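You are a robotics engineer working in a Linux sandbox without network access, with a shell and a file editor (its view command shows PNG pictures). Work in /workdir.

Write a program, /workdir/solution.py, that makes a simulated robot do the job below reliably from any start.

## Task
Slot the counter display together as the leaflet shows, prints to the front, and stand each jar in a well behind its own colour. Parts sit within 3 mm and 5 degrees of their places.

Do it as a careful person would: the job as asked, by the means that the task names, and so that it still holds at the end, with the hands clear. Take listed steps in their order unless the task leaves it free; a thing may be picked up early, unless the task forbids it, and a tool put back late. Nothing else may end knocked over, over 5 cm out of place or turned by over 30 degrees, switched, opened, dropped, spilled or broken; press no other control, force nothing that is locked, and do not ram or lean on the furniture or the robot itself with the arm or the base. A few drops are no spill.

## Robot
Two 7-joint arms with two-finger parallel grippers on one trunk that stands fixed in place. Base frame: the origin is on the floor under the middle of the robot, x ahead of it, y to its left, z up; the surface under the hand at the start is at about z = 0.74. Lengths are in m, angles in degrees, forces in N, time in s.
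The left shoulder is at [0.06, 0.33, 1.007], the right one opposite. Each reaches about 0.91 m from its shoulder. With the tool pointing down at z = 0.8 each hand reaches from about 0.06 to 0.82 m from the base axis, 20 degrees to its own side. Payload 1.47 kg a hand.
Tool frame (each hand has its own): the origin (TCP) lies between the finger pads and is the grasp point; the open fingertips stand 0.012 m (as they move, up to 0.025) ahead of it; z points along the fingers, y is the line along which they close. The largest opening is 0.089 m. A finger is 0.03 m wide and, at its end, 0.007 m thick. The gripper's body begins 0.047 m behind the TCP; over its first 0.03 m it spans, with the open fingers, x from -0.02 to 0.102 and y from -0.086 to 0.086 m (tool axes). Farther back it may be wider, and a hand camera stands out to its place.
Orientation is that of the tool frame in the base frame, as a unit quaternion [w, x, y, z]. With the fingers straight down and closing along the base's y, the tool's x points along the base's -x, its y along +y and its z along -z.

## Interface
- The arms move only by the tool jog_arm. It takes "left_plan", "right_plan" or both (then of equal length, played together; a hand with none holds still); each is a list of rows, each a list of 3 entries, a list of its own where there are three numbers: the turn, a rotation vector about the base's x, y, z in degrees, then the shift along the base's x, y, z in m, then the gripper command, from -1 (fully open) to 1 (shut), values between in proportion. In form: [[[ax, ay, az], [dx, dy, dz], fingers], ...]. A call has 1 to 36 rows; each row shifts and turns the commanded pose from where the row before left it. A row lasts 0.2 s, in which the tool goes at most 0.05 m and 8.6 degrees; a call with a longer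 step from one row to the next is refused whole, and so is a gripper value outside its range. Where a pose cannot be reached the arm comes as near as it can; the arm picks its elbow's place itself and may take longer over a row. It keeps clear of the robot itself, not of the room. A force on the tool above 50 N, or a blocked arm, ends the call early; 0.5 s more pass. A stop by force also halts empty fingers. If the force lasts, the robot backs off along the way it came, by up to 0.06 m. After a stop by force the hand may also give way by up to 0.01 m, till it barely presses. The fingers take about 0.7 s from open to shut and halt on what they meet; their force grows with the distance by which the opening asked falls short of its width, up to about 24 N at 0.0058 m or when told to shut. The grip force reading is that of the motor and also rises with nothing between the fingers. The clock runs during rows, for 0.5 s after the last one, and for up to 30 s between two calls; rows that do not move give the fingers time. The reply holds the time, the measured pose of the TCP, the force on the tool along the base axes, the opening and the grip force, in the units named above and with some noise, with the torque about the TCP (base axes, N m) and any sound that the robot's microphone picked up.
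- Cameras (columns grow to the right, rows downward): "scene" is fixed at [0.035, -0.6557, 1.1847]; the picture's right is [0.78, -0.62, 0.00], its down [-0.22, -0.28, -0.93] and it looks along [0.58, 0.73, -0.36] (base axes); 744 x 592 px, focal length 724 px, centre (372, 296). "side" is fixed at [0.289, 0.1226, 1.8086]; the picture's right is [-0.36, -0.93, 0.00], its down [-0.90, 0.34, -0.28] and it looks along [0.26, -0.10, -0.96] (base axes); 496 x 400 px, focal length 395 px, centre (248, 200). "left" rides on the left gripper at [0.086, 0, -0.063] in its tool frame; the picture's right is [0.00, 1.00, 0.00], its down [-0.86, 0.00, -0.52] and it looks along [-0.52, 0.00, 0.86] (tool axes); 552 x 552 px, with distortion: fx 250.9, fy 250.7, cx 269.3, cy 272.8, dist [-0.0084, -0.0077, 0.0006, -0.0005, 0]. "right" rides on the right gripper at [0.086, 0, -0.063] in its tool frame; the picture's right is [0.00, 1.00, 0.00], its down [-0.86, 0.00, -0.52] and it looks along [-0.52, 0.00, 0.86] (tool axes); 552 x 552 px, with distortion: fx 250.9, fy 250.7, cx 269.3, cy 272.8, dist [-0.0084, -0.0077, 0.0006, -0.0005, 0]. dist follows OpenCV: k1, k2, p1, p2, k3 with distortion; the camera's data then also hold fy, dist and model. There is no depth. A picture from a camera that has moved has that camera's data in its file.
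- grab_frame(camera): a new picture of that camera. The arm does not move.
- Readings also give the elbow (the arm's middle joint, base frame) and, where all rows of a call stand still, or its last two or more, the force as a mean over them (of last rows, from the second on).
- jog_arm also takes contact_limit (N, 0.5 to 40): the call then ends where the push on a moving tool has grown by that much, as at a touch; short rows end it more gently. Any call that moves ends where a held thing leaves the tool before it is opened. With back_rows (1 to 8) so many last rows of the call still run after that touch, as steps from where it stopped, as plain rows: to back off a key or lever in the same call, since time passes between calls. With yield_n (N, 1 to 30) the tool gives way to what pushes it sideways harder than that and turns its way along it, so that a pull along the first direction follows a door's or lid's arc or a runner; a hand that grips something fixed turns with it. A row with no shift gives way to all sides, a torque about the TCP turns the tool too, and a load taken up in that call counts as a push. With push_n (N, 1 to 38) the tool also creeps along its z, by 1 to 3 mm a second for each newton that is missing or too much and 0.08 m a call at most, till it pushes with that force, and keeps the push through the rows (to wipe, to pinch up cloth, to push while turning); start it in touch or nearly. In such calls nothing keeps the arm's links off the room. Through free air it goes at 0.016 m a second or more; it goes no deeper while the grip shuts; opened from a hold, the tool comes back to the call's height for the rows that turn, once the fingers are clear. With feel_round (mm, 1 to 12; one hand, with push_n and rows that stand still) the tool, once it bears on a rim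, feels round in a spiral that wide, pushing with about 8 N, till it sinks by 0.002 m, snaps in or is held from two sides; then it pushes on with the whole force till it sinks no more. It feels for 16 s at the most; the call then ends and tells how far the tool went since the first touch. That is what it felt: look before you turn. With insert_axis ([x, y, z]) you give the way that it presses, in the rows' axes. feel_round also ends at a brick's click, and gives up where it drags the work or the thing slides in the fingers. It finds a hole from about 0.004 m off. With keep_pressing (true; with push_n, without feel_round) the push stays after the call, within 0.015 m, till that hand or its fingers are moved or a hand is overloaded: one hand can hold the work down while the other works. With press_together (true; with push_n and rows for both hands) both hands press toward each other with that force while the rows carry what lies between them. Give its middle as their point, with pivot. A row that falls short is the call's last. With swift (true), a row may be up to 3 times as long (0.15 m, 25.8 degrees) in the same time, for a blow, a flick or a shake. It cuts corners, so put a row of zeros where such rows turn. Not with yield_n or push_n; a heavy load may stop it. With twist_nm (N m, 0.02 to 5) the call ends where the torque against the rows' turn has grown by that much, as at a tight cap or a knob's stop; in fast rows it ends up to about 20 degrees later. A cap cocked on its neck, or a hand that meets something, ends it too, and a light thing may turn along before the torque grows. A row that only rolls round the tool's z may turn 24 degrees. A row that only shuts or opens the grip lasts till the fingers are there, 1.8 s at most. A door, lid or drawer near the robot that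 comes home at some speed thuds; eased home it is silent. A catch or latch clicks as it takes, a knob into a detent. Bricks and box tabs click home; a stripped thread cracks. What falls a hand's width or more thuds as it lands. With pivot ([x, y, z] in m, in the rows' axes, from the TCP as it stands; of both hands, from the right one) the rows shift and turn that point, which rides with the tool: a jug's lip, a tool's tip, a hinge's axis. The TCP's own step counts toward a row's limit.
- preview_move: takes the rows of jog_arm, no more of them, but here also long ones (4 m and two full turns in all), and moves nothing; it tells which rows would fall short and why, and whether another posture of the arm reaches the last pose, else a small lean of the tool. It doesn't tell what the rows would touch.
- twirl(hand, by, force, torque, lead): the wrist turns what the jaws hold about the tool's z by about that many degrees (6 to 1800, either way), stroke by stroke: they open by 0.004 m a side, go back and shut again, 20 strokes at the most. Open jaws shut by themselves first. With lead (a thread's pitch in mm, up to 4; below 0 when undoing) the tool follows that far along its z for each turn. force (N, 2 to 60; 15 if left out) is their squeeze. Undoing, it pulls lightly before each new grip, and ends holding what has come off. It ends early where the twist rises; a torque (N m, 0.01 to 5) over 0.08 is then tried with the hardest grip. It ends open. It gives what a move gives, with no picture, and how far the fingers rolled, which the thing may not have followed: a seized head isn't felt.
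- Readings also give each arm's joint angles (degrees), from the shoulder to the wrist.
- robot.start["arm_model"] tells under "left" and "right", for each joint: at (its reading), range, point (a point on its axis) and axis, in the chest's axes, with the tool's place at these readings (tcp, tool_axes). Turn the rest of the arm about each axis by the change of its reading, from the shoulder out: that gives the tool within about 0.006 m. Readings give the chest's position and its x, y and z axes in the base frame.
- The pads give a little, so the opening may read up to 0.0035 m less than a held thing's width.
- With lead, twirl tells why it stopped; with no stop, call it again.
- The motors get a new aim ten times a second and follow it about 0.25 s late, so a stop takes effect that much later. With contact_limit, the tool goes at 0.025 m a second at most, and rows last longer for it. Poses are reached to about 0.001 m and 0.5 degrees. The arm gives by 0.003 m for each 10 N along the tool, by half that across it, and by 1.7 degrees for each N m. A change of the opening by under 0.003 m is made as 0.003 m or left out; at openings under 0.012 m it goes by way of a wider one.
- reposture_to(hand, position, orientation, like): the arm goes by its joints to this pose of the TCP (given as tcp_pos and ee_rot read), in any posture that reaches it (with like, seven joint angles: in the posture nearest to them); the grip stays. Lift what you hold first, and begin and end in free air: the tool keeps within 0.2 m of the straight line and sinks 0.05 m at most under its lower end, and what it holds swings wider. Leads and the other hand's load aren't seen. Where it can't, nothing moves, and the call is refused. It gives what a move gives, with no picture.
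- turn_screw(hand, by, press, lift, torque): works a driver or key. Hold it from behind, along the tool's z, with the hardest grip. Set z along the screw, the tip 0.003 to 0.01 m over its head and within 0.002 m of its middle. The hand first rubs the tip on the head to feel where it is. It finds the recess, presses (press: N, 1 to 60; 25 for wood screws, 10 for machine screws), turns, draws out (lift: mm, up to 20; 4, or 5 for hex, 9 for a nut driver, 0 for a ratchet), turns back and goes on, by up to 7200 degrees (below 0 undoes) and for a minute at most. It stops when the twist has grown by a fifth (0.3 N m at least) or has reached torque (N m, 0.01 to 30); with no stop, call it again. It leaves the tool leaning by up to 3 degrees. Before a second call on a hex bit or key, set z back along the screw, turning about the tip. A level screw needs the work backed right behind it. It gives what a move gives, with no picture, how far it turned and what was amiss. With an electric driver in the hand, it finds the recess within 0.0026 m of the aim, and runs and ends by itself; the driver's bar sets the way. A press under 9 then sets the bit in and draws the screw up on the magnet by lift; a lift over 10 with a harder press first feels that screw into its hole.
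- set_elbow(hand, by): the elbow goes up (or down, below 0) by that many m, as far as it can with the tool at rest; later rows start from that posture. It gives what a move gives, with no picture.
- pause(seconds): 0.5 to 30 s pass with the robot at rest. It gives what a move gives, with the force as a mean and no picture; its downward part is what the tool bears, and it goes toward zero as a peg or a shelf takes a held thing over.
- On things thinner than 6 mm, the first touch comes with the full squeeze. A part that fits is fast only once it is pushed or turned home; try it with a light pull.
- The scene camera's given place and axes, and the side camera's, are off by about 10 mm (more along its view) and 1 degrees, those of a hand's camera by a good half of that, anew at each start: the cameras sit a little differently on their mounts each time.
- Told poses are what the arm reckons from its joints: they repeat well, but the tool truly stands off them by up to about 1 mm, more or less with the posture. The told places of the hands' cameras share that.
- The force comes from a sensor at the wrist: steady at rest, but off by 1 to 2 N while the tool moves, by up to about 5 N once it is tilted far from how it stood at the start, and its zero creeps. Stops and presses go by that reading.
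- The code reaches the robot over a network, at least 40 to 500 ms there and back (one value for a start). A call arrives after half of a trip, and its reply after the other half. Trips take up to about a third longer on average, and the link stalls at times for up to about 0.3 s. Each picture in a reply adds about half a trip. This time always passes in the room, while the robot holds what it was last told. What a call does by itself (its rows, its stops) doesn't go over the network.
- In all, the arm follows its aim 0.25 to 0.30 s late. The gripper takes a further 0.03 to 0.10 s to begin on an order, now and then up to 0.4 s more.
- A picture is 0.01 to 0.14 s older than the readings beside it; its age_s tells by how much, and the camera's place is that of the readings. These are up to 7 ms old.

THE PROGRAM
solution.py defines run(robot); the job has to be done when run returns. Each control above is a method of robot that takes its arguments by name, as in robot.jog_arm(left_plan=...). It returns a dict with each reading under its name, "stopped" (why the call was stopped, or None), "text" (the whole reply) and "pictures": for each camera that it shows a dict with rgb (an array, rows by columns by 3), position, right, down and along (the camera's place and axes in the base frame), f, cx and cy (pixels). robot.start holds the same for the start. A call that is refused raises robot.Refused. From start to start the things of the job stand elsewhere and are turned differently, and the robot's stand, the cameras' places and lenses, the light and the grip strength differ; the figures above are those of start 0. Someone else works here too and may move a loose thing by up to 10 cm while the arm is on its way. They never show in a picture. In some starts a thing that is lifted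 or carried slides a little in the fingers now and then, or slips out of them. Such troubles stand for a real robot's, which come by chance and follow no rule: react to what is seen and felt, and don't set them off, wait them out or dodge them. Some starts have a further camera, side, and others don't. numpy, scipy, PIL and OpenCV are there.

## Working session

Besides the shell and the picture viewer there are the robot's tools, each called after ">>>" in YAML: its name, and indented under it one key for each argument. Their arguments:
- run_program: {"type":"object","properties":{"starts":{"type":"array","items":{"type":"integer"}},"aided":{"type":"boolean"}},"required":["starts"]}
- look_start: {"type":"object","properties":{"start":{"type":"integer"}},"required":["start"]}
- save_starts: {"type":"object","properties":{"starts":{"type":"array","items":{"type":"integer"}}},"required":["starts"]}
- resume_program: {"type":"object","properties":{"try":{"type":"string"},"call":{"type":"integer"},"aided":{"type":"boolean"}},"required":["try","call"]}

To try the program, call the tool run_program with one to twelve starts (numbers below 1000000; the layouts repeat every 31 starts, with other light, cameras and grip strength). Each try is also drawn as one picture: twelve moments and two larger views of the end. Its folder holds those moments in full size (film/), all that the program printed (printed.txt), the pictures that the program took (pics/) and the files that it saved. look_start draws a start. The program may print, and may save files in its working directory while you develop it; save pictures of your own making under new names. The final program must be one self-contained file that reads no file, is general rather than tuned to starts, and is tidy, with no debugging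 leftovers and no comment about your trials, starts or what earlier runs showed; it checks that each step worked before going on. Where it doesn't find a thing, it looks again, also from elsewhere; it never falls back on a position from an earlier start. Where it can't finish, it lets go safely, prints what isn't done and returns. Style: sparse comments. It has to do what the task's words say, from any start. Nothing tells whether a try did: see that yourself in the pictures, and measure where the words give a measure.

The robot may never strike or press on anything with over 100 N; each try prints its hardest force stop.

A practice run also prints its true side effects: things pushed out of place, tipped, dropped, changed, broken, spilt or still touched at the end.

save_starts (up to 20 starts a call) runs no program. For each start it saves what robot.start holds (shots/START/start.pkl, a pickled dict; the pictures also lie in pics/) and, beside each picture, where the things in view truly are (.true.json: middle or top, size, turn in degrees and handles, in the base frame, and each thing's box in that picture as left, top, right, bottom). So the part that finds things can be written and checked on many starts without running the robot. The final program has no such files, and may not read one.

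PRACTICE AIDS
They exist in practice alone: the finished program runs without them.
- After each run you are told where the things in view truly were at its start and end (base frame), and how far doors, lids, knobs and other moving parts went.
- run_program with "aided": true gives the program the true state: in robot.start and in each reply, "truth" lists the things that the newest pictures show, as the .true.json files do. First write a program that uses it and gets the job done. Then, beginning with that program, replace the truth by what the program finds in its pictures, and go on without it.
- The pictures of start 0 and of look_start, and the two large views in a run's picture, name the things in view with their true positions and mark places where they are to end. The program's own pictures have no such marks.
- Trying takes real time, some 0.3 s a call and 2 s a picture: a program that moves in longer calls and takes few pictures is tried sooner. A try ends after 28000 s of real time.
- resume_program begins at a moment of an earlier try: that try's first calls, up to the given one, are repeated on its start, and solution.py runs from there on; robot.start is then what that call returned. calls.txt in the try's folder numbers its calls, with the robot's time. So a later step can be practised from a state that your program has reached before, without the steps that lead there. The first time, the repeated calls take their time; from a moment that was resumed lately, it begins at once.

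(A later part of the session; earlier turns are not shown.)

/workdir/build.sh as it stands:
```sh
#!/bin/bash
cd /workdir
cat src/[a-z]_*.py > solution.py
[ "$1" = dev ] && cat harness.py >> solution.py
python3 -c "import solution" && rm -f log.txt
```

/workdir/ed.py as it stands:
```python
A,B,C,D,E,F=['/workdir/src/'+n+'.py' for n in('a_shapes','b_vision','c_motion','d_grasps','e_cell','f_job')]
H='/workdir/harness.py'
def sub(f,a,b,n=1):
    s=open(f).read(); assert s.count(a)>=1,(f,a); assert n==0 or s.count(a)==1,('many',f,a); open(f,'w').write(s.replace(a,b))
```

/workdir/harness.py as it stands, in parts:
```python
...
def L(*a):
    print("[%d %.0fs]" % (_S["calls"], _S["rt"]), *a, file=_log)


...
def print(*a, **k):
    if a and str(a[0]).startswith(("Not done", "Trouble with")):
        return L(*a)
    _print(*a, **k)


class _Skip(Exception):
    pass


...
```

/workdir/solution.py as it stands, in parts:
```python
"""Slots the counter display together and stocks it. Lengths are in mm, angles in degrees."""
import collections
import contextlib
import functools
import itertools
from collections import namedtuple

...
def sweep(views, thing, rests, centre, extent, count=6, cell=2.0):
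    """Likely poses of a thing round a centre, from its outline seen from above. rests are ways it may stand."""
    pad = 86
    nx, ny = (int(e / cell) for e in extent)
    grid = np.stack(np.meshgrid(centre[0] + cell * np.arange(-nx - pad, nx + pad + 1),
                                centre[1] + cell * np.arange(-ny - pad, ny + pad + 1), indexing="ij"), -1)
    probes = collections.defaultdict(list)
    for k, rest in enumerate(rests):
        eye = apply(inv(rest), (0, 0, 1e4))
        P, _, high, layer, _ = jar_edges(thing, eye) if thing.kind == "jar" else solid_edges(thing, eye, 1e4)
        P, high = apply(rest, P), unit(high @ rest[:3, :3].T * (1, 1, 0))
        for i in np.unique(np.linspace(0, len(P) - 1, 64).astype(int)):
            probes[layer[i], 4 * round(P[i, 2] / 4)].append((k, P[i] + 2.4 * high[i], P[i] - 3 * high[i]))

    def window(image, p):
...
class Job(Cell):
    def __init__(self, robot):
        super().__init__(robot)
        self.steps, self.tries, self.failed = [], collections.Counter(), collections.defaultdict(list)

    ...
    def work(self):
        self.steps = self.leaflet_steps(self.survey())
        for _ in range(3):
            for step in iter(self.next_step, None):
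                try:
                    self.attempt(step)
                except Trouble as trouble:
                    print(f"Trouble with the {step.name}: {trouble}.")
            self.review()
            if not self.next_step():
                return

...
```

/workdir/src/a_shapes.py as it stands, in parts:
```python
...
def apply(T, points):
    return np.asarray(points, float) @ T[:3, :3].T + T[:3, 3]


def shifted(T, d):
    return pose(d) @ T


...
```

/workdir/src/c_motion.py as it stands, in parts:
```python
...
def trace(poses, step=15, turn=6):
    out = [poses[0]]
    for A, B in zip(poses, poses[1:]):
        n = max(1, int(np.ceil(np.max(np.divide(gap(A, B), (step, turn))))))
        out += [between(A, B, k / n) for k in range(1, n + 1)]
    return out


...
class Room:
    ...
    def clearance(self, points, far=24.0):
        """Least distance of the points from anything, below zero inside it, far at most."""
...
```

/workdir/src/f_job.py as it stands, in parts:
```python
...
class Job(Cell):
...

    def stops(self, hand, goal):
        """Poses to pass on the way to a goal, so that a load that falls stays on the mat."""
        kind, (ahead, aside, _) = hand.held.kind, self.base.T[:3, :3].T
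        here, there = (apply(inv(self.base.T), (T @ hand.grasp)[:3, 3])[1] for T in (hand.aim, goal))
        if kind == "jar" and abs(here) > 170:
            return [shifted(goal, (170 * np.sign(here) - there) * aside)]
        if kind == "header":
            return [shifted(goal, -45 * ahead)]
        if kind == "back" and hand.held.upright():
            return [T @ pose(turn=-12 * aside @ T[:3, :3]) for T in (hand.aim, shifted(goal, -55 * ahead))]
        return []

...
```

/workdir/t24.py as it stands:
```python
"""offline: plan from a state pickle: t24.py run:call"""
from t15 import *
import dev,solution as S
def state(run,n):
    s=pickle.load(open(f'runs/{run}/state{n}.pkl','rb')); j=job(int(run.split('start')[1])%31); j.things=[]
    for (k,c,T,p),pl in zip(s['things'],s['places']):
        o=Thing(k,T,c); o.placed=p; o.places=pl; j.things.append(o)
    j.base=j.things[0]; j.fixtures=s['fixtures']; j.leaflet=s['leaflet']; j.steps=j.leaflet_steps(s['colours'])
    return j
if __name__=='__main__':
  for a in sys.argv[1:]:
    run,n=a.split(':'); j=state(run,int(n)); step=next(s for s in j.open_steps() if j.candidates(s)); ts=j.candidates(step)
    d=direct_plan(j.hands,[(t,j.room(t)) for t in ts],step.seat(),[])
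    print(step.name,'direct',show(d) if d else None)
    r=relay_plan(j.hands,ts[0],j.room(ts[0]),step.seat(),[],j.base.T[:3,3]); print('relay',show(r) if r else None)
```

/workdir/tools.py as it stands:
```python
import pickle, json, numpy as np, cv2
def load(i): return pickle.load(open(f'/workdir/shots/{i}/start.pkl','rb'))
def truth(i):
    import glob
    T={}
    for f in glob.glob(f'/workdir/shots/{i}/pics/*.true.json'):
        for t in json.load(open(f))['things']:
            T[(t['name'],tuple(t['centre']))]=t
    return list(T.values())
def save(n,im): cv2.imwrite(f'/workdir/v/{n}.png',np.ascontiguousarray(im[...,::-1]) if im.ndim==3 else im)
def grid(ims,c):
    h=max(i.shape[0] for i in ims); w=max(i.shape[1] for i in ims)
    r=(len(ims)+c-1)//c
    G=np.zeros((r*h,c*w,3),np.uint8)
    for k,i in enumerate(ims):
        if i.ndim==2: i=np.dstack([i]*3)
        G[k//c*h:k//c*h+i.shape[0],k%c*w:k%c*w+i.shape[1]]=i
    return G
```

```bash
cd /workdir; cat > e19.py <<'EOF'
from ed import *
sub(A, "import collections\n", "")
sub(A, "from collections import namedtuple", "from collections import Counter, defaultdict, namedtuple")
sub(B, "collections.defaultdict", "defaultdict")
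sub(F, "collections.Counter(), collections.defaultdict(list)", "Counter(), defaultdict(list)")
sub(F, """    except Trouble as trouble:
        print(f"Stopped: {trouble}.")
""", """    except Exception as error:  # whatever it is, the hands still have to let go and clear off
        print(f"Stopped: {error}.")
""")
sub(H, """class _Skip(Exception):
    pass
""", """_work = Job.work


def _work2(self):
    try:
        return _work(self)
    except Exception:
        L(_tb.format_exc())
        raise


Job.work = _work2
""")
EOF
python3 e19.py; echo '{"reseat":["4","12"]}' > cfg.json; ./build.sh dev; grep -n "collections" solution.py; cat ev.sh lr.sh
```

```text
5:from collections import Counter, defaultdict, namedtuple
#!/bin/bash
# ev.sh run [from-call] [to-call] [width] : key events
f=$(ls -d /workdir/runs/$1/ 2>/dev/null | head -1)log.txt
awk -v a=${2:-0} -v b=${3:-99999} '/^\[/{n=substr($1,2)+0} n>=a && n<=b' $f | grep -E "STEP|\] plan|^      |RECOVER|MISSING|Trouble with|FALLEN|left the tool|REFUSED|preview:|travel .* False|Error" | sed 's/  */ /g; s/\[ /[/g; s/ \]/]/g; s/-0\. /0 /g; s/0\. /0 /g; s/ cpu [0-9.]*$//; s/ [0-9]*s\]/]/; s/ sw [-0-9]* / /; s/\.0,/,/g; s/\.0\]/]/g; s/ \[[0-9, ]*\]$//; s/ real [0-9]*//' | uniq | cut -c1-${4:-170}
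#!/bin/bash
# lr.sh run from-call to-call [width]
f=$(ls -d /workdir/runs/$1/ | head -1)log.txt
awk -v a=$2 -v b=$3 '/^\[/{n=substr($1,2)+0} n>=a && n<=b' $f | grep -v "travel .* True" | grep -v "gauge grasp" | sed 's/  */ /g; s/\[ /[/g; s/ \]/]/g; s/-0\. /0 /g; s/0\. /0 /g; s/ cpu 0\.[0-9]$//; s/ [0-9]*s\]/]/; s/ sw [-0-9]* / /; s/ err .*//; s/ err$//; s/ at \[.*//' | sed -E ':a; s/(\] |; )[a-z]+ [0-9.]+\/[0-9]+ ; /\1/; ta' | cut -c1-${4:-200}
```

>>> run_program:
  starts: [4,7,12,15,6,22,23,26]
  aided: true

```text
start 4: the program ran to its end; ended at 1337 s after 623 calls; force stops 0; side effects: none; picture: runs/029_start4/film.png
truly, at the start (base frame, m): stepped side board middle [0.673, -0.207, 0.816], turned -90.0 degrees; stepped side board middle [0.673, -0.255, 0.816], turned -90.0 degrees; jar deck middle [0.517, 0.25, 0.756], turned -90.0 degrees; jar deck middle [0.517, -0.035, 0.756], turned -90.0 degrees; low front board middle [0.585, 0.25, 0.771], turned -90.0 degrees; riser board middle [0.696, 0.25, 0.793], turned -90.0 degrees; tall back board middle [0.752, 0.25, 0.831], turned -90.0 degrees; header sign middle [0.64, 0.25, 0.794], turned -90.0 degrees; pine bath salts jar middle [0.73, -0.32, 0.777], turned -104.0 degrees; lemon bath salts jar middle [0.59, -0.4, 0.777], turned -77.0 degrees; rose bath salts jar middle [0.52, -0.24, 0.777], turned -100.0 degrees; lake bath salts jar middle [0.73, -0.4, 0.777], turned -73.0 degrees; pine bath salts jar middle [0.59, -0.32, 0.777], turned -96.0 degrees; lemon bath salts jar middle [0.66, -0.4, 0.777], turned -69.0 degrees; rose bath salts jar middle [0.66, -0.32, 0.777], turned -92.0 degrees; lake bath salts jar middle [0.52, -0.36, 0.777], turned -115.0 degrees
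truly, at the end (base frame, m): stepped side board middle [0.67, 0.075, 0.822], turned -90.0 degrees; stepped side board middle [0.67, -0.145, 0.822], turned -90.0 degrees; jar deck middle [0.706, -0.034, 0.851], turned -90.0 degrees; jar deck middle [0.632, -0.035, 0.806], turned -90.0 degrees; low front board middle [0.599, -0.035, 0.791], turned -90.0 degrees; riser board middle [0.673, -0.035, 0.813], turned -90.0 degrees; tall back board middle [0.738, -0.035, 0.851], turned -90.0 degrees; header sign middle [0.738, -0.035, 0.951], turned -90.0 degrees; pine bath salts jar middle [0.706, 0.044, 0.876], turned -67.0 degrees; lemon bath salts jar middle [0.631, -0.009, 0.831], turned -120.0 degrees; rose bath salts jar middle [0.632, -0.061, 0.831], turned -83.0 degrees; lake bath salts jar middle [0.705, -0.112, 0.876], turned -79.0 degrees; pine bath salts jar middle [0.633, 0.044, 0.831], turned -73.0 degrees; lemon bath salts jar middle [0.705, -0.007, 0.876], turned -109.0 degrees; rose bath salts jar middle [0.707, -0.06, 0.876], turned -38.0 degrees; lake bath salts jar middle [0.632, -0.113, 0.831], turned 179.0 degrees
done 16 real 1338

start 7: the program ran to its end; ended at 1051 s after 584 calls; force stops 0; side effects: none; picture: runs/029_start7/film.png
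truly, at the start (base frame, m): stepped side board middle [0.673, -0.157, 0.816], turned -90.0 degrees; stepped side board middle [0.673, -0.205, 0.816], turned -90.0 degrees; jar deck middle [0.517, 0.3, 0.756], turned -90.0 degrees; jar deck middle [0.497, 0.006, 0.756], turned 90.0 degrees; low front board middle [0.585, 0.3, 0.771], turned -90.0 degrees; riser board middle [0.696, 0.3, 0.793], turned -90.0 degrees; tall back board middle [0.752, 0.3, 0.831], turned -90.0 degrees; header sign middle [0.64, 0.3, 0.794], turned -90.0 degrees; pine bath salts jar middle [0.73, -0.27, 0.777], turned -104.0 degrees; lemon bath salts jar middle [0.59, -0.35, 0.777], turned -77.0 degrees; rose bath salts jar middle [0.52, -0.19, 0.777], turned -100.0 degrees; lake bath salts jar middle [0.73, -0.35, 0.777], turned -73.0 degrees; pine bath salts jar middle [0.59, -0.27, 0.777], turned -96.0 degrees; lemon bath salts jar middle [0.647, -0.352, 0.777], turned -78.0 degrees; rose bath salts jar middle [0.66, -0.27, 0.777], turned -92.0 degrees; lake bath salts jar middle [0.52, -0.31, 0.777], turned -115.0 degrees
truly, at the end (base frame, m): stepped side board middle [0.67, 0.125, 0.822], turned -90.0 degrees; stepped side board middle [0.67, -0.095, 0.822], turned -90.0 degrees; jar deck middle [0.705, 0.016, 0.851], turned 91.0 degrees; jar deck middle [0.631, 0.016, 0.806], turned 90.0 degrees; low front board middle [0.599, 0.015, 0.791], turned -90.0 degrees; riser board middle [0.672, 0.016, 0.813], turned -90.0 degrees; tall back board middle [0.738, 0.016, 0.851], turned -90.0 degrees; header sign middle [0.738, 0.016, 0.951], turned -90.0 degrees; pine bath salts jar middle [0.704, 0.094, 0.876], turned -60.0 degrees; lemon bath salts jar middle [0.631, 0.041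, 0.831], turned -128.0 degrees; rose bath salts jar middle [0.632, -0.011, 0.831], turned -99.0 degrees; lake bath salts jar middle [0.631, -0.063, 0.831], turned -93.0 degrees; pine bath salts jar middle [0.632, 0.094, 0.831], turned -27.0 degrees; lemon bath salts jar middle [0.706, 0.042, 0.876], turned -100.0 degrees; rose bath salts jar middle [0.706, -0.011, 0.876], turned -38.0 degrees; lake bath salts jar middle [0.706, -0.062, 0.876], turned -33.0 degrees
done 16 real 1044

start 12: the program ran to its end; ended at 1207 s after 626 calls; force stops 0; side effects: none; picture: runs/029_start12/film.png
truly, at the start (base frame, m): stepped side board middle [0.623, -0.157, 0.816], turned -90.0 degrees; stepped side board middle [0.623, -0.205, 0.816], turned -90.0 degrees; jar deck middle [0.467, 0.3, 0.756], turned -90.0 degrees; jar deck middle [0.467, 0.015, 0.756], turned -90.0 degrees; low front board middle [0.535, 0.3, 0.771], turned -90.0 degrees; riser board middle [0.646, 0.3, 0.793], turned -90.0 degrees; tall back board middle [0.702, 0.3, 0.831], turned -90.0 degrees; header sign middle [0.59, 0.3, 0.794], turned -90.0 degrees; pine bath salts jar middle [0.668, -0.285, 0.777], turned -61.0 degrees; lemon bath salts jar middle [0.54, -0.35, 0.777], turned -77.0 degrees; rose bath salts jar middle [0.47, -0.19, 0.777], turned -100.0 degrees; lake bath salts jar middle [0.68, -0.35, 0.777], turned -73.0 degrees; pine bath salts jar middle [0.54, -0.27, 0.777], turned -96.0 degrees; lemon bath salts jar middle [0.61, -0.35, 0.777], turned -69.0 degrees; rose bath salts jar middle [0.61, -0.27, 0.777], turned -92.0 degrees; lake bath salts jar middle [0.47, -0.31, 0.777], turned -115.0 degrees
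truly, at the end (base frame, m): stepped side board middle [0.62, 0.125, 0.822], turned -90.0 degrees; stepped side board middle [0.62, -0.095, 0.822], turned -90.0 degrees; jar deck middle [0.656, 0.016, 0.851], turned -90.0 degrees; jar deck middle [0.582, 0.015, 0.806], turned -90.0 degrees; low front board middle [0.549, 0.015, 0.791], turned -90.0 degrees; riser board middle [0.622, 0.015, 0.813], turned -90.0 degrees; tall back board middle [0.688, 0.015, 0.851], turned -90.0 degrees; header sign middle [0.687, 0.015, 0.951], turned -90.0 degrees; pine bath salts jar middle [0.657, 0.094, 0.876], turned -9.0 degrees; lemon bath salts jar middle [0.656, 0.042, 0.876], turned 7.0 degrees; rose bath salts jar middle [0.656, -0.009, 0.876], turned -34.0 degrees; lake bath salts jar middle [0.581, -0.063, 0.831], turned -117.0 degrees; pine bath salts jar middle [0.582, 0.093, 0.831], turned -73.0 degrees; lemon bath salts jar middle [0.582, 0.041, 0.831], turned -121.0 degrees; rose bath salts jar middle [0.582, -0.012, 0.831], turned -78.0 degrees; lake bath salts jar middle [0.656, -0.062, 0.876], turned -91.0 degrees
done 16 real 1216

start 15: the program ran to its end; ended at 1183 s after 624 calls; force stops 0; side effects: none; picture: runs/029_start15/film.png
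truly, at the start (base frame, m): stepped side board middle [0.573, -0.157, 0.816], turned -90.0 degrees; stepped side board middle [0.573, -0.205, 0.816], turned -90.0 degrees; jar deck middle [0.417, 0.3, 0.756], turned -90.0 degrees; jar deck middle [0.417, 0.015, 0.756], turned -90.0 degrees; low front board middle [0.485, 0.3, 0.771], turned -90.0 degrees; riser board middle [0.596, 0.3, 0.793], turned -90.0 degrees; tall back board middle [0.652, 0.3, 0.831], turned -90.0 degrees; header sign middle [0.54, 0.3, 0.794], turned -90.0 degrees; pine bath salts jar middle [0.63, -0.27, 0.777], turned -104.0 degrees; lemon bath salts jar middle [0.489, -0.334, 0.777], turned -15.0 degrees; rose bath salts jar middle [0.411, -0.183, 0.777], turned -16.0 degrees; lake bath salts jar middle [0.63, -0.35, 0.777], turned -73.0 degrees; pine bath salts jar middle [0.49, -0.27, 0.777], turned -96.0 degrees; lemon bath salts jar middle [0.549, -0.328, 0.777], turned -69.0 degrees; rose bath salts jar middle [0.56, -0.27, 0.777], turned -92.0 degrees; lake bath salts jar middle [0.404, -0.297, 0.777], turned -133.0 degrees
truly, at the end (base frame, m): stepped side board middle [0.569, 0.125, 0.822], turned -90.0 degrees; stepped side board middle [0.571, -0.095, 0.822], turned -90.0 degrees; jar deck middle [0.606, 0.015, 0.851], turned -89.0 degrees; jar deck middle [0.532, 0.015, 0.806], turned -89.0 degrees; low front board middle [0.499, 0.015, 0.791], turned -90.0 degrees; riser board middle [0.572, 0.016, 0.813], turned -89.0 degrees; tall back board middle [0.638, 0.016, 0.851], turned -90.0 degrees; header sign middle [0.638, 0.016, 0.951], turned -90.0 degrees; pine bath salts jar middle [0.606, 0.093, 0.876], turned -70.0 degrees; lemon bath salts jar middle [0.531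, 0.041, 0.831], turned -73.0 degrees; rose bath salts jar middle [0.606, -0.011, 0.876], turned 54.0 degrees; lake bath salts jar middle [0.532, -0.064, 0.831], turned -2.0 degrees; pine bath salts jar middle [0.53, 0.093, 0.831], turned -44.0 degrees; lemon bath salts jar middle [0.606, 0.041, 0.876], turned -108.0 degrees; rose bath salts jar middle [0.532, -0.011, 0.831], turned -78.0 degrees; lake bath salts jar middle [0.607, -0.063, 0.876], turned -109.0 degrees
R301:tlhwsoiw; relay2; done 16 real 1234

start 6: the program ran to its end; ended at 3130 s after 1794 calls; force stops 0; side effects: display lake on the floor; picture: runs/029_start6/film.png
truly, at the start (base frame, m): stepped side board middle [0.673, -0.107, 0.816], turned -90.0 degrees; stepped side board middle [0.673, -0.155, 0.816], turned -90.0 degrees; jar deck middle [0.517, 0.35, 0.756], turned -90.0 degrees; jar deck middle [0.517, 0.065, 0.756], turned -90.0 degrees; low front board middle [0.585, 0.35, 0.771], turned -90.0 degrees; riser board middle [0.696, 0.35, 0.793], turned -90.0 degrees; tall back board middle [0.752, 0.35, 0.831], turned -90.0 degrees; header sign middle [0.64, 0.35, 0.794], turned -90.0 degrees; pine bath salts jar middle [0.726, -0.201, 0.777], turned -105.0 degrees; lemon bath salts jar middle [0.59, -0.3, 0.777], turned -77.0 degrees; rose bath salts jar middle [0.52, -0.14, 0.777], turned -100.0 degrees; lake bath salts jar middle [0.73, -0.3, 0.777], turned -73.0 degrees; pine bath salts jar middle [0.59, -0.22, 0.777], turned -96.0 degrees; lemon bath salts jar middle [0.66, -0.3, 0.777], turned -69.0 degrees; rose bath salts jar middle [0.66, -0.22, 0.777], turned -92.0 degrees; lake bath salts jar middle [0.52, -0.26, 0.777], turned -115.0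 degrees
truly, at the end (base frame, m): stepped side board middle [0.67, 0.175, 0.822], turned -90.0 degrees; stepped side board middle [0.67, -0.045, 0.822], turned -90.0 degrees; jar deck middle [0.705, 0.065, 0.851], turned -90.0 degrees; jar deck middle [0.632, 0.065, 0.806], turned -90.0 degrees; low front board middle [0.599, 0.066, 0.791], turned -90.0 degrees; riser board middle [0.672, 0.065, 0.813], turned -90.0 degrees; tall back board middle [0.738, 0.065, 0.851], turned -90.0 degrees; header sign middle [0.738, 0.065, 0.951], turned -90.0 degrees; pine bath salts jar middle [0.633, 0.143, 0.831], turned -81.0 degrees; lemon bath salts jar middle [0.703, 0.09, 0.876], turned 0.0 degrees; rose bath salts jar middle [0.705, 0.039, 0.876], turned -90.0 degrees; lake bath salts jar middle [0.705, -0.013, 0.876], turned -37.0 degrees; pine bath salts jar middle [0.704, 0.143, 0.876], turned -21.0 degrees; lemon bath salts jar middle [0.632, 0.092, 0.831], turned -17.0 degrees; rose bath salts jar middle [0.632, 0.04, 0.831], turned -79.0 degrees; lake bath salts jar middle [0.214, -0.155, 0.018], turned 175.0 degrees
R154:idnl; R300:tlhwsoiw; relay2; R634:trhwsoiw; done 15 real 2724

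start 22: the program ran to its end; ended at 1135 s after 611 calls; force stops 0; side effects: none; picture: runs/029_start22/film.png
truly, at the start (base frame, m): stepped side board middle [0.573, -0.007, 0.816], turned -90.0 degrees; stepped side board middle [0.573, -0.055, 0.816], turned -90.0 degrees; jar deck middle [0.417, 0.45, 0.756], turned -90.0 degrees; jar deck middle [0.417, 0.165, 0.756], turned -90.0 degrees; low front board middle [0.485, 0.45, 0.771], turned -90.0 degrees; riser board middle [0.596, 0.45, 0.793], turned -90.0 degrees; tall back board middle [0.652, 0.45, 0.831], turned -90.0 degrees; header sign middle [0.54, 0.45, 0.794], turned -90.0 degrees; pine bath salts jar middle [0.63, -0.12, 0.777], turned -104.0 degrees; lemon bath salts jar middle [0.49, -0.2, 0.777], turned -77.0 degrees; rose bath salts jar middle [0.42, -0.04, 0.777], turned -100.0 degrees; lake bath salts jar middle [0.622, -0.189, 0.777], turned 121.0 degrees; pine bath salts jar middle [0.49, -0.12, 0.777], turned -96.0 degrees; lemon bath salts jar middle [0.56, -0.2, 0.777], turned -69.0 degrees; rose bath salts jar middle [0.563, -0.105, 0.777], turned -138.0 degrees; lake bath salts jar middle [0.42, -0.16, 0.777], turned -115.0 degrees
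truly, at the end (base frame, m): stepped side board middle [0.57, 0.275, 0.822], turned -90.0 degrees; stepped side board middle [0.57, 0.055, 0.822], turned -90.0 degrees; jar deck middle [0.606, 0.165, 0.851], turned -90.0 degrees; jar deck middle [0.532, 0.165, 0.806], turned -90.0 degrees; low front board middle [0.499, 0.166, 0.791], turned -90.0 degrees; riser board middle [0.572, 0.165, 0.813], turned -90.0 degrees; tall back board middle [0.638, 0.165, 0.851], turned -90.0 degrees; header sign middle [0.638, 0.165, 0.951], turned -90.0 degrees; pine bath salts jar middle [0.533, 0.243, 0.831], turned -88.0 degrees; lemon bath salts jar middle [0.533, 0.19, 0.831], turned -79.0 degrees; rose bath salts jar middle [0.533, 0.138, 0.831], turned -99.0 degrees; lake bath salts jar middle [0.532, 0.087, 0.831], turned 136.0 degrees; pine bath salts jar middle [0.607, 0.244, 0.876], turned -89.0 degrees; lemon bath salts jar middle [0.607, 0.191, 0.876], turned -61.0 degrees; rose bath salts jar middle [0.605, 0.14, 0.876], turned -128.0 degrees; lake bath salts jar middle [0.606, 0.087, 0.876], turned -1.0 degrees
R442:icnbg; done 16 real 1121

start 23: the program ran to its end; ended at 1201 s after 602 calls; force stops 0; side effects: none; picture: runs/029_start23/film.png
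truly, at the start (base frame, m): stepped side board middle [0.673, -0.107, 0.816], turned -90.0 degrees; stepped side board middle [0.673, -0.155, 0.816], turned -90.0 degrees; jar deck middle [0.517, 0.35, 0.756], turned -90.0 degrees; jar deck middle [0.517, 0.065, 0.756], turned -90.0 degrees; low front board middle [0.585, 0.35, 0.771], turned -90.0 degrees; riser board middle [0.696, 0.35, 0.793], turned -90.0 degrees; tall back board middle [0.752, 0.35, 0.831], turned -90.0 degrees; header sign middle [0.64, 0.35, 0.794], turned -90.0 degrees; pine bath salts jar middle [0.73, -0.22, 0.777], turned -104.0 degrees; lemon bath salts jar middle [0.59, -0.3, 0.777], turned -77.0 degrees; rose bath salts jar middle [0.52, -0.14, 0.777], turned -100.0 degrees; lake bath salts jar middle [0.735, -0.313, 0.777], turned 152.0 degrees; pine bath salts jar middle [0.581, -0.229, 0.777], turned -108.0 degrees; lemon bath salts jar middle [0.66, -0.3, 0.777], turned -69.0 degrees; rose bath salts jar middle [0.66, -0.22, 0.777], turned -92.0 degrees; lake bath salts jar middle [0.52, -0.26, 0.777], turned -115.0 degrees
truly, at the end (base frame, m): stepped side board middle [0.669, 0.175, 0.822], turned -90.0 degrees; stepped side board middle [0.671, -0.045, 0.822], turned -90.0 degrees; jar deck middle [0.705, 0.065, 0.851], turned -90.0 degrees; jar deck middle [0.632, 0.065, 0.806], turned -90.0 degrees; low front board middle [0.599, 0.066, 0.791], turned -90.0 degrees; riser board middle [0.672, 0.066, 0.813], turned -90.0 degrees; tall back board middle [0.738, 0.065, 0.851], turned -90.0 degrees; header sign middle [0.738, 0.065, 0.951], turned -90.0 degrees; pine bath salts jar middle [0.704, 0.144, 0.876], turned -51.0 degrees; lemon bath salts jar middle [0.705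, 0.091, 0.876], turned 0.0 degrees; rose bath salts jar middle [0.706, 0.039, 0.876], turned -83.0 degrees; lake bath salts jar middle [0.706, -0.014, 0.876], turned 177.0 degrees; pine bath salts jar middle [0.632, 0.144, 0.831], turned -32.0 degrees; lemon bath salts jar middle [0.633, 0.091, 0.831], turned -18.0 degrees; rose bath salts jar middle [0.632, 0.04, 0.831], turned -79.0 degrees; lake bath salts jar middle [0.633, -0.013, 0.831], turned -99.0 degrees
done 16 real 1227

start 26: the program ran to its end; ended at 1038 s after 582 calls; force stops 0; side effects: none; picture: runs/029_start26/film.png
truly, at the start (base frame, m): stepped side board middle [0.573, -0.157, 0.816], turned -90.0 degrees; stepped side board middle [0.573, -0.205, 0.816], turned -90.0 degrees; jar deck middle [0.417, 0.3, 0.756], turned -90.0 degrees; jar deck middle [0.41, -0.024, 0.756], turned 95.0 degrees; low front board middle [0.485, 0.3, 0.771], turned -90.0 degrees; riser board middle [0.596, 0.3, 0.793], turned -90.0 degrees; tall back board middle [0.652, 0.3, 0.831], turned -90.0 degrees; header sign middle [0.54, 0.3, 0.794], turned -90.0 degrees; pine bath salts jar middle [0.616, -0.27, 0.777], turned -154.0 degrees; lemon bath salts jar middle [0.49, -0.35, 0.777], turned -77.0 degrees; rose bath salts jar middle [0.417, -0.215, 0.777], turned 26.0 degrees; lake bath salts jar middle [0.63, -0.35, 0.777], turned -73.0 degrees; pine bath salts jar middle [0.49, -0.27, 0.777], turned -96.0 degrees; lemon bath salts jar middle [0.56, -0.35, 0.777], turned -69.0 degrees; rose bath salts jar middle [0.56, -0.27, 0.777], turned -92.0 degrees; lake bath salts jar middle [0.433, -0.315, 0.777], turned 179.0 degrees
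truly, at the end (base frame, m): stepped side board middle [0.571, 0.125, 0.822], turned -90.0 degrees; stepped side board middle [0.57, -0.095, 0.822], turned -90.0 degrees; jar deck middle [0.606, 0.014, 0.851], turned -90.0 degrees; jar deck middle [0.531, 0.014, 0.806], turned 90.0 degrees; low front board middle [0.499, 0.015, 0.791], turned -90.0 degrees; riser board middle [0.572, 0.015, 0.813], turned -90.0 degrees; tall back board middle [0.638, 0.015, 0.851], turned -90.0 degrees; header sign middle [0.638, 0.015, 0.951], turned -90.0 degrees; pine bath salts jar middle [0.532, 0.093, 0.831], turned -131.0 degrees; lemon bath salts jar middle [0.531, 0.039, 0.831], turned -145.0 degrees; rose bath salts jar middle [0.606, -0.011, 0.876], turned 93.0 degrees; lake bath salts jar middle [0.531, -0.063, 0.831], turned -127.0 degrees; pine bath salts jar middle [0.604, 0.092, 0.876], turned -30.0 degrees; lemon bath salts jar middle [0.606, 0.04, 0.876], turned 38.0 degrees; rose bath salts jar middle [0.532, -0.011, 0.831], turned -80.0 degrees; lake bath salts jar middle [0.606, -0.064, 0.876], turned -160.0 degrees
done 16 real 1017
```

```bash
cd /workdir; ./ev.sh 029_start6 130 160 200; echo ...; ./ev.sh 029_start6 285 345 200; echo ...; ./lr.sh 029_start6 622 640 220; echo; ./ev.sh 029_start15 290 345 200; cat t30.py; cat t29.py
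```

```text
[141] STEP 2 lower deck
[141] plan thing [516.7 65.5 750.2 0 0.1 -0.1]
 left c3.7 w54 tip [0 0 2.3] z [0 0 -1.] y [1. 0 0.] take w76 [0 0 0.] put h0.0 [0 0 0.]
[154] jog l n7 c15 [517.6 66. 798.] F [-0.1 -0.2 0.2] w7.7 J7 129 stopped in row 5 (left hand): the held thing left the tool; the commanded pose is now the measured one
[154] RECOVER Trouble('it does not lift')
...
[288] STEP 6 front board
[288] plan thing [584.9 350.1 750.1 0 0.2 -0.]
 left c8.1 w5 tip [0 0 37.] z [0 0 -1.] y [-1. 0 -0.] take w22 [0 0 0.] put h11.3 [0 0 0.]
[300] jog l n23 [590.3 138.9 901.1] F [0.2 0.4 0.1] w0.0 J7 -61 stopped in row 19 (left hand): the held thing left the tool; the commanded pose is now the measured one
[300] RECOVER Trouble('the left hand was stopped on its way')
[325] FALLEN front [550 168.3 755.7] tilt 95 true [([550, 168, 754], 97)]
[325] Trouble with the front board: the left hand was stopped on its way.
[325] STEP 6 front board
[325] plan thing [571.8 169.2 757.9 1.9 -95.7 1.7]
 left c6.8 w44 tip [-1.8 64. 22.] z [-1. 0 0.] y [0 0 -1.] take w66 [0 0 0.] meet [619.4 -88.3 839.7 28.9 -8.4 72.4]
 right c6.0 w5 tip [0 0 37.] z [0 0 -1.] y [1. 0 0.] take w36 [0 0 0.] put h11.3 [0 0 0.]
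...
[622] fit [621, 622] rose 0.84/189 [0.2 0.7 -4.9 0.1 -0.7 0.]
[622] misfit 0.6 0.3 -0.5 [-0.2 0.3 -0.7 0 -0.4 -0.3]
[622] STEP 15 lake jar in the lower deck real 1183
[622] misfit 112.1 246.7 -54.4 [-112.9 -246.4 -54.2 -0.1 0.3 -0.2]
[622] plan thing [519.2 -259.1 749.5 -0.1 0.2 -0.]
 right c4.7 w36 tip [0 0 44.9] z [0 0 -1.] y [0 1. 0.] take w58 [0 0 -15.] put h4.5 [0 0 0.]
[624] jog l n18 [371. 410.4 1090.1] F [0.5 0.7 -0.1] w12.8 J7 147 
[626] jog r n11 [519.9 -258.8 853.2] F [0.5 -1.5 0.3] w41.7 J7 -154 
[627] jog r n2 [520.1 -259. 853.1] F [0.5 -1.1 0.1] w57.6 J7 -154 
[628] fit [628] lake 0.94/97 [-0.6 0.1 0.8 0 0 -0.]
[629] jog r n11 c6 [519.3 -258.5 819.3] F [0.3 -1. 0.2] w57.6 J7 -152 
[630] fit [630] lake 0.96/96 [0.8 -0.1 0.2 0 -0.1 0.]
[631] jog r n2 [519.1 -258.6 819.4] F [0.2 -1.1 0.1] w35.5 J7 -152 
[632] jog r n7 c15 [519.1 -258.5 851.9] F [0.1 -1. -0.6] w35.5 J7 -153 
[634] jog r n13 [630.8 -105.4 909.8] F [0.6 -1.1 0.1] w24.8 J7 -151 stopped in row 13 (right hand): the held thing left the tool; the commanded pose is now the measured one
[634] RECOVER Trouble('the right hand was stopped on its way')
[635] jog r n11 c8 [630.6 -105.5 959.3] F [0.2 -0.6 0.2] w0.0 J7 -152 heard: thud
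[635] put_back
[637] jog r n15 [369.9 -409.5 1089.] F [0.5 -0.8 -0.1] w12.8 J7 -149 
[638] rep r n0 [369.7 -409.9 1089.5] F [0.3 -1.2 -0.1] w12.8 J7 140 
[640] jog r n15 [554.8 -41.3 1002.9] F [0.7 -1.5 -0.3] w12.8 J7 147 

[301] jog l n25 [522.1 295.8 901.8] F [0.7 -0.6 -0.5] w0.0 J7 -101 stopped in row 5 (left hand): the held thing left the tool; the commanded pose is now the measured one
[301] RECOVER Trouble('the left hand was stopped on its way')
[326] FALLEN header [601.9 300.9 765.2] tilt 89 true [([602, 301, 765], 90)]
[326] Trouble with the header: the left hand was stopped on its way.
[326] STEP 7 header
[326] plan thing [556.8 300.5 765.1 -0.3 89.9 0.6]
 left c2.3 w75 tip [16.1 0 53.1] z [1. 0 0.] y [0 0 -1.] take w88 [0 0 0.] meet [484. 221. 891.9 11.1 65. -77.4]
 right c1.7 w5 tip [0 -42. 58.5] z [0 0.3 -1.] y [1. 0 0.] take w36 [0 0 0.] put h0.0 [0 0 0.]
"""truth of a thing over the calls: t30.py run word"""
import pickle,sys
f=open(f'runs/{sys.argv[1]}/rec.pkl','rb'); k=0; last={}
while True:
    try: name,a,r=pickle.load(f)
    except EOFError: break
    k+=1
    for t in r.get('truth') or []:
        if sys.argv[2] in t['name']:
            s=str({x:t[x] for x in t if x in('centre','tilt','yaw')})
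            if s not in last and k>=int(sys.argv[3]) : print(k,s)
            last[s]=1
"""jar falls: height vs outcome"""
import glob,re,numpy as np,sys
rows=[]
for f in sorted(glob.glob('runs/0[12]*/log.txt')):
    L=open(f).read().split('\n'); step=''
    for i,l in enumerate(L):
        if 'STEP' in l: step=l
        if 'left the tool' in l and ' jar' in step:
            p=np.array(re.search(r'\[([-\d. ]+)\] F',l).group(1).split(),float); col=step.split(' jar')[0].split()[-1]
            fl=next((x for x in L[i:i+60] if 'FALLEN '+col in x and 'true' in x),None)
            if not fl: continue
            tr=eval(fl.split('true ')[1].split('] [')[0]+']')
            tr=[t for t in tr if not(t[1]==0 and t[0][2]>870)] or tr
            if not tr: continue
            t=min(tr,key=lambda t:np.hypot(*(np.array(t[0][:2])-p[:2]))-200*(t[1]>20))
            rows.append(('INJ' if 'INJ' in l else 'nat',p[2],f[5:-8],int(t[1]),(np.array(t[0][:2])-p[:2]).round().tolist(),t[0][2]))
for k in('nat','INJ'):
    print(k,'; '.join('%s z%.0f t%d d%d,%d z%d'%(r[2].replace('_start',':') if k=='nat' else '',r[1],r[3],*r[4],r[5]) for r in sorted(rows,key=lambda r:r[1]) if r[0]==k and (k=='nat' or r[2]>'027')))
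```

```bash
cd /workdir; ./ev.sh 029_start4 560 700 200; ./ev.sh 029_start12 560 700 200;  ./lr.sh 029_start6 146 156 220; ./lr.sh 029_start22 415 445 200
```

```text
[572] STEP 15 header
[572] plan thing [738.4 -33.7 904.4 0.2 0.7 0.9]
 right c4.1 w5 tip [0 0 76.2] z [0 0.9 -0.5] y [1. 0 0.] take w36 [0 0 0.] put h0.0 [0 0 0.]
[572] STEP 15 header
[572] plan thing [688.2 14.6 905.3 0 0.2 0.5]
 left c2.2 w5 tip [0 0 60.2] z [0 -0.5 -0.9] y [-1. 0 0.] take w36 [0 0 0.] put h0.0 [0 0 0.]
[146] rep l n0 [369.9 410.4 1089.9] F [0.1 0.4 0.] w12.8 J7 119 
[148] jog l n16 [517.7 65.6 810.] F [-0.1 -0.3 -0.3] w12.8 J7 128 
[149] jog l n2 [517.3 65.9 810.1] F [0.1 0 -0.1] w75.7 J7 128 
[150] fit [150] deck 0.99/279 [-0.2 0 -0.2 0 -0.1 -0.]
[151] jog l n11 c6 [517.5 66. 777.1] F [0 0.1 0.1] w75.7 J7 130 
[152] fit [152] deck 0.97/255 [-0.2 0.3 -0.2 0 -0.1 0.]
[153] jog l n2 [517.7 66. 777.6] F [-0.5 0.2 0.7] w54.1 J7 130 
[154] jog l n7 c15 [517.6 66. 798.] F [-0.1 -0.2 0.2] w7.7 J7 129 stopped in row 5 (left hand): the held thing left the tool; the commanded pose is now the measured one
[154] RECOVER Trouble('it does not lift')
[155] jog l n10 c8 [517.4 66.5 848.] F [0.4 0 -0.2] w0.0 J7 126 
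[155] put_back
[415] jog l n2 [405.1 -159.1 855.1] F [0.2 -0.7 0.3] w57.6 J7 -95 
[416] fit [416] lake 0.85/94 [1.3 0.1 0 0 -0.1 0.]
[416] fit [416] rose 0.69/85
[417] jog l n12 c6 [415.2 -159.9 817.2] F [0.1 -0.9 0.1] w57.6 J7 -93 
[418] fit [418] lake 0.00/82 [3. 4. 0 0 0 0.]
[419] jog l n10 c8 [405.2 -159.4 854.7] F [0.2 -0.7 0.3] w57.6 J7 -95 
[421] jog l n21 [369.5 409.4 1089.6] F [-0.2 -0.8 0.4] w13.2 J7 -95 
[423] jog r n11 [343.8 -96.1 1003.3] F [-0.7 -1.6 0.] w13.2 J7 141 
[426] jog r n2 [290.5 -96.9 985.9] F [-0.8 -1.3 0.] w13.2 J7 143 
[429] jog r n3 [341.1 -46. 1013.9] F [-0.9 -1.9 0.3] w13.2 J7 148 
[432] jog r n3 [396.1 -96.4 1020.4] F [-0.9 -1.3 -0.1] w13.2 J7 139 
[435] jog r n8 [352. -216.4 1006.7] F [-0.8 -0.9 -0.9] w13.2 J7 144 
[438] jog r n8 [370.7 -411.2 1090.5] F [-0.1 0.2 0.8] w13.2 J7 145 
[439] rep r n0 [369.8 -409.9 1090.4] F [-0.2 -0.1 0.3] w13.2 J7 -95 
[441] jog r n11 [342.5 -116.3 1008.1] F [-1.1 -1.4 -0.2] w13.2 J7 -110 
[442] FALLEN lake [452.6 -110.8 777.1] tilt 0 true [([622.0, -189.0, 777.0], 0), ([454.0, -111.0, 777.0], 0)] [424, 427, 430, 433, 436, 442] cpu 3.3
[442] seek ['lake'] cpu 5.3
[442] RECOVER Trouble('it could not be gripped')
[442] Trouble with the lake jar in the upper deck: it could not be gripped.
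[442] STEP 11 lake jar in the upper deck real 864
[442] misfit 15.7 275.6 -99.6 [15.8 -275.6 -99.6 -0.1 0 -0.]
[442] misfit 152.7 197.6 -99.6 [-152.6 -197.7 -99.6 0 0 0.]
[442] plan thing [452.6 -110.8 748.6 0 0 -0.]
 right c5.8 w36 tip [2.1 0 44.9] z [0.3 0 -1.] y [0 1. 0.] take w58 [0 0 -45.] put h3.0 [0 0 16.] cpu 1.4
[444] jog r n7 [442.4 -100.8 854.3] F [-1.1 -1.1 0.] w13.2 J7 -79 
[445] jog r n2 [442.6 -101.5 854.3] F [-0.7 -0.8 -0.1] w57.6 J7 -79 
```

```bash
cd /workdir; sed -i 's#runs/0\[12\]\*#runs/0[1-9]*#' t29.py; python3 t29.py | head -1; python3 t30.py 029_start6 lake 626 | head; ls runs/029_start6/film | head -20; grep -c "left the tool" runs/02[159]*/log.txt | tr '\n' ' '
```

```text
nat 019:6 z839 t0 d2,0 z777; 021:110 z839 t0 d2,3 z777; 027:17 z843 t0 d6,-6 z777; 019:6 z844 t90 d5,10 z767; 027:17 z849 t104 d42,24 z773; 025:123 z849 t0 d0,3 z777; 025:125 z869 t90 d-14,22 z767; 021:110 z872 t0 d5,-27 z777; 021:101 z882 t90 d-10,-47 z767; 021:98 z887 t90 d-45,-42 z767; 021:113 z887 t90 d34,30 z767; 027:17 z899 t0 d1,0 z831; 019:9 z906 t90 d-82,-32 z767; 019:6 z906 t90 d57,-26 z767; 025:121 z908 t90 d56,0 z767; 029:6 z910 t90 d-417,-50 z18; 025:125 z915 t90 d-2,-76 z767; 019:0 z945 t0 d-16,0 z777; 019:0 z986 t90 d-3,10 z832
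631 {'centre': [0.52, -0.259, 0.778], 'yaw': -115.0, 'tilt': 1}
632 {'centre': [0.52, -0.259, 0.81], 'yaw': -115.0, 'tilt': 1}
633 {'centre': [0.521, -0.259, 0.81], 'yaw': -115.0, 'tilt': 1}
634 {'centre': [0.575, -0.154, 0.767], 'yaw': 0.0, 'tilt': 90}
635 {'centre': [0.214, -0.155, 0.018], 'yaw': 176.0, 'tilt': 90}
638 {'centre': [0.214, -0.155, 0.018], 'yaw': 175.0, 'tilt': 90}
00_0s.png
01_59s.png
02_150s.png
03_276s.png
04_431s.png
05_820s.png
06_1018s.png
07_1393s.png
08_1717s.png
09_2113s.png
10_2887s.png
11_3130s.png
runs/021_start101/log.txt:1 runs/021_start102/log.txt:0 runs/021_start110/log.txt:4 runs/021_start111/log.txt:1 runs/021_start112/log.txt:0 runs/021_start113/log.txt:2 runs/021_start114/log.txt:0 runs/021_start98/log.txt:2 runs/025_start120/log.txt:0 runs/025_start121/log.txt:1 runs/025_start122/log.txt:0 runs/025_start123/log.txt:1 runs/025_start124/log.txt:0 runs/025_start125/log.txt:2 runs/025_start126/log.txt:0 runs/025_start127/log.txt:1 runs/029_start12/log.txt:0 runs/029_start15/log.txt:1 runs/029_start22/log.txt:0 runs/029_start23/log.txt:0 runs/029_start26/log.txt:0 runs/029_start4/log.txt:0 runs/029_start6/log.txt:3 runs/029_start7/log.txt:0 
```

```bash
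cd /workdir; cat t5.py; cat t28.py
```

```text
from dev import *
import time,sys
KIND={'stepped side board':'side','jar deck':'deck','low front board':'front','riser board':'riser','tall back board':'back','header sign':'header'}
def world(i):
    th=[]
    for t in truth(i):
        k=KIND.get(t['name'],'jar'); c=np.array(t['centre'])*1e3
        yaw=0 if k=='jar' else (t['yaw']+180)%180-90
        th.append(Thing(k,pose((c[0],c[1],749),(0,0,yaw)),t['name'].split()[0] if k=='jar' else None))
    b=[t for t in th if t.kind=='back'][0].T
    return Thing('base',pose((b[0,3]-82,b[1,3]-285,769))),th
class FakeRobot:
    def __init__(s,st): s.start=st
def job(i):
    j=Job(FakeRobot(load(i))); base,th=world(i); j.base=base; j.things=[base]+th
    j.place_leaflet(base.T@pose((130,0,-20),(0,15,0)))
    j.fixtures=[box(*MAT,base.T),box((-102, 103), (-138, 138), (-BASE_THICK, -9), base.T)]+[b for t in th if t.kind not in('jar','deck') for b in holder(t)]
    return j
STEPS=[('side',None,pose((0,110,-14))),('side',None,pose((0,-110,-14))),('deck',None,pose((-38.5,0,30))),('deck',None,pose((35,0,75))),('back',None,pose((68,0,0))),('riser',None,pose((2,0,0))),('front',None,pose((-70.5,0,0))),('header',None,pose((68,0,137.5)))]
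STEPS+=[('jar',c,pose((x,y,z))) for x,z in((35,79),(-38.5,34)) for y,c in zip(WELLS,HUES)]
if __name__=='__main__':
  verbose='-v' in sys.argv
  for i in [int(a) for a in sys.argv[1:] if a!='-v']:
    j=job(i); B=j.base.T; line=[]
    print('start',i,B[:2,3],end='\n' if verbose else ' ')
    for k,c,S in STEPS:
        t0=time.time()
        ch=[(t,j.room(t)) for t in j.things if t.kind==k and t.colour==c and not t.placed]
        p=direct_plan(j.hands,ch,B@S,[])
        if not p: line.append(k+':NONE'); t=ch[0][0]
        else:
            p=p[0]; t=p.thing; g=p.grip.tool; tilt=np.degrees(np.arctan2(g[0,2]+g[1,2],-g[2,2])); tip=apply(g,(0,0,24.7))
            h=p.hand; h.held,h.grasp=t,inv(g); h.readings[h.name+'_opening']=p.grip.width/1e3
            o=h.other; T,q=o.ready(0); o.readings[o.name+'_tcp_pos']=T[:3,3]/1e3; o.readings[o.name+'_ee_rot']=np.roll(Rotation.from_matrix(T[:3,:3]).as_quat(),1); o.readings[o.name+'_joint angles']=np.degrees(q)
            def at(T):
                h.aim=T; h.readings[h.name+'_tcp_pos']=T[:3,3]/1e3; h.readings[h.name+'_ee_rot']=np.roll(Rotation.from_matrix(T[:3,:3]).as_quat(),1); t.T=T@h.grasp
            a=t.T@p.take.stance@g; at(a); lh=lift_height(h.arm,j.room(t),h.points(SAG),a); a=shifted(a,lh*Z); at(a); q=h.arm.solve(a,p.take.joints)
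            goal=shifted(B@S@p.put.stance@g,HANDLING[k].hover*Z); goal=next((G for G in (shifted(goal,e*Z) for e in ((8,) if k=='jar' else (24,12))) if h.arm.spare(G)>8),goal); mark='' if lh==LIFT else '^%d'%lh; top=0
            for s in j.stops(h,goal)+[goal]:
                w=j.way(h,h.aim,q,s)
                if w is None: mark+='!' if s is goal else '?'
                elif w: q=h.arm.follow(trace([h.aim,*w],50,15),q)[-1]; top=max(top,*[apply(T@h.grasp,t.shape.points)[:,2].min() for T in w]); at(s)
            h.held=None
            line.append('%s%.0f%s/%d'%(h.name[0],p.cost,mark,top-749))
            if verbose: print('  %-6s %-5s c%.1f tip%s tilt%3.0f cam%+d take c%.1f w%d %s sp%d| put c%.1f h%.1f %s sp%d way %s %.1fs'%(k,p.hand.name,p.cost,tip.round(),tilt,np.sign(g[0,0]+g[1,0]),p.take.cost,p.take.opening,turn_of(p.take.stance)[1:].round(),p.hand.arm.spare(t.T@p.take.stance@g),p.put.cost,p.put.rise,turn_of(p.put.stance)[1:].round(),p.hand.arm.spare(B@S@p.put.stance@g),w and len(w),time.time()-t0))
        t.T=B@S; t.placed=True
    print(*line)
"""offline: state with the hands' readings at a call"""
from t24 import *
def live(run,n,upto=None):
    j=state(run,n); s=pickle.load(open(f'runs/{run}/state{n}.pkl','rb')); f=open(f'runs/{run}/rec.pkl','rb')
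    for k in range(upto or n):
        name,a,r=pickle.load(f)
        if 'left_tcp_pos' in r: j.hands[0].readings.update({k:v for k,v in r.items() if k.startswith(('left_','right_'))})
    for h in j.hands: h.aim=h.T
    return j
if __name__=='__main__':
    np.set_printoptions(precision=1,suppress=True)
    j=live('025_start126',515); h=j.hands[1]
    print(h.T, np.degrees(h.joints), h.arm.margin(h.joints), h.arm.spare(h.T))
    room=j.room(None,h.other.bulk()); print('clear',room.clearance(apply(h.T,h.points())), room.clearance(h.arm.link_points(h.joints)))
    for share in (1,0.6,0):
        g=h.ready(share*h.joints[6])[0]; w=route(h.arm,room,h.points(),h.aim,g)
        print(share,gap(h.T,g),w and [T[:3,3] for T in w], w and h.arm.follow(trace([h.aim,*w],50,15),h.joints) is not None)
    goals=[h.ready(h.joints[6])[0]]
    high = shifted(h.aim, np.clip(goals[0][:3, 3] - h.aim[:3, 3], (-150, -100, 0), (0, 100, 300)))
    print(high[:3,3],h.arm.spare(high),route(h.arm,room,h.points(),h.aim,high))
```

```bash
cd /workdir; cat > e20.py <<'EOF'
from ed import *
sub(F, '''    def stops(self, hand, goal):
''', '''    def level_way(self, hand, goal):
        """Poses that lead round the other things to under a goal, all at the present height; or none."""
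        room, start, points = self.room(hand.held), hand.aim, hand.points()
        end = shifted(goal, (start - goal)[2, 3] * Z)
        lanes = [shifted(start, dx * X) for dx in (0, 35, -35, 70, -70)]
        for way in ([end], *([lane, shifted(end, (lane - end)[0, 3] * X), end] for lane in lanes)):
            if all(room.clearance(apply(T, points)) > 14 for T in trace([start, *way])[2:]):
                return way
        return []

    def stops(self, hand, goal):
''')
sub(F, '''            return [shifted(goal, (170 * np.sign(here) - there) * aside)]
''', '''            low, high = (shifted(goal, (y * np.sign(here) - there) * aside) for y in (190, 165))
            return [*self.level_way(hand, low), high]
''')
EOF
python3 e20.py; ./build.sh; sed -i "s/line.append('%s%.0f%s\/%d'%(h.name\[0\],p.cost,mark,top-749))/line.append('%s%.0f%s\/%d'%(h.name[0],p.cost,mark,top-749)+(':%d'%ns if k=='jar' else ''))/; s/            for s in j.stops(h,goal)+\[goal\]:/            ns=len(j.stops(h,goal))-1\n            for s in j.stops(h,goal)+[goal]:/" t5.py; head -5 dev.py; (timeout 550 python3 t5.py 0 5 6 15 > v/a.txt & timeout 550 python3 t5.py 22 26 3 9 > v/b.txt; wait); cut -d' ' -f1-4,13- v/a.txt v/b.txt
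```

```text
import sys,glob,pickle
sys.path.insert(0,'/workdir')
from tools import *
exec(''.join(open(f).read() for f in sorted(glob.glob('/workdir/src/[a-f]_*.py'))))
def qpose(p,q):
start 0 [620.  l2/217 r4/135:0 r6/135:0 l5/135:1 r6/135:1 r6?/90:1 r5/90:1 r5/90:1 r5/90:1
start 5 [720.  l15/192 r6/135:0 r7?/135:3 l6??/135:1 r7/135:1 r5/90:3 r6/90:3 r5/90:1 r5/90:1
start 6 [670.  l3/205 r5/135:0 r7??/135:3 l5??/135:1 r6/135:0 r4/90:0 r6/90:3 r5/90:1 r5/90:1
start 15 [570.  l2/217 r4/135:0 r8/135:0 r6/135:1 r6/135:1 r4/90:1 r8/90:1 r5/90:1 r5/90:1
start 22 [570. 165.] l3/135:0 l7/135:0 l5/135:1 l6/135:1 l4/90:1 l6/90:1 l5/90:1 r5/90:1
start 26 [570.  l2/217 r4/135:0 r7/135:0 r6/135:1 r6/135:0 r3/90:0 r5/90:1 r5/90:1 r5/90:1
start 3 [670.  l3/205 r5/135:0 r8??/135:3 l5??/135:1 r6/135:1 r4/90:0 r7/90:3 r5/90:1 r5/90:1
start 9 [670.  l4/205 r4/135:0 r8/135:0 r6/135:1 r7/135:0 r4/90:1 r7/90:1 r5/90:1 r7/90:1
```

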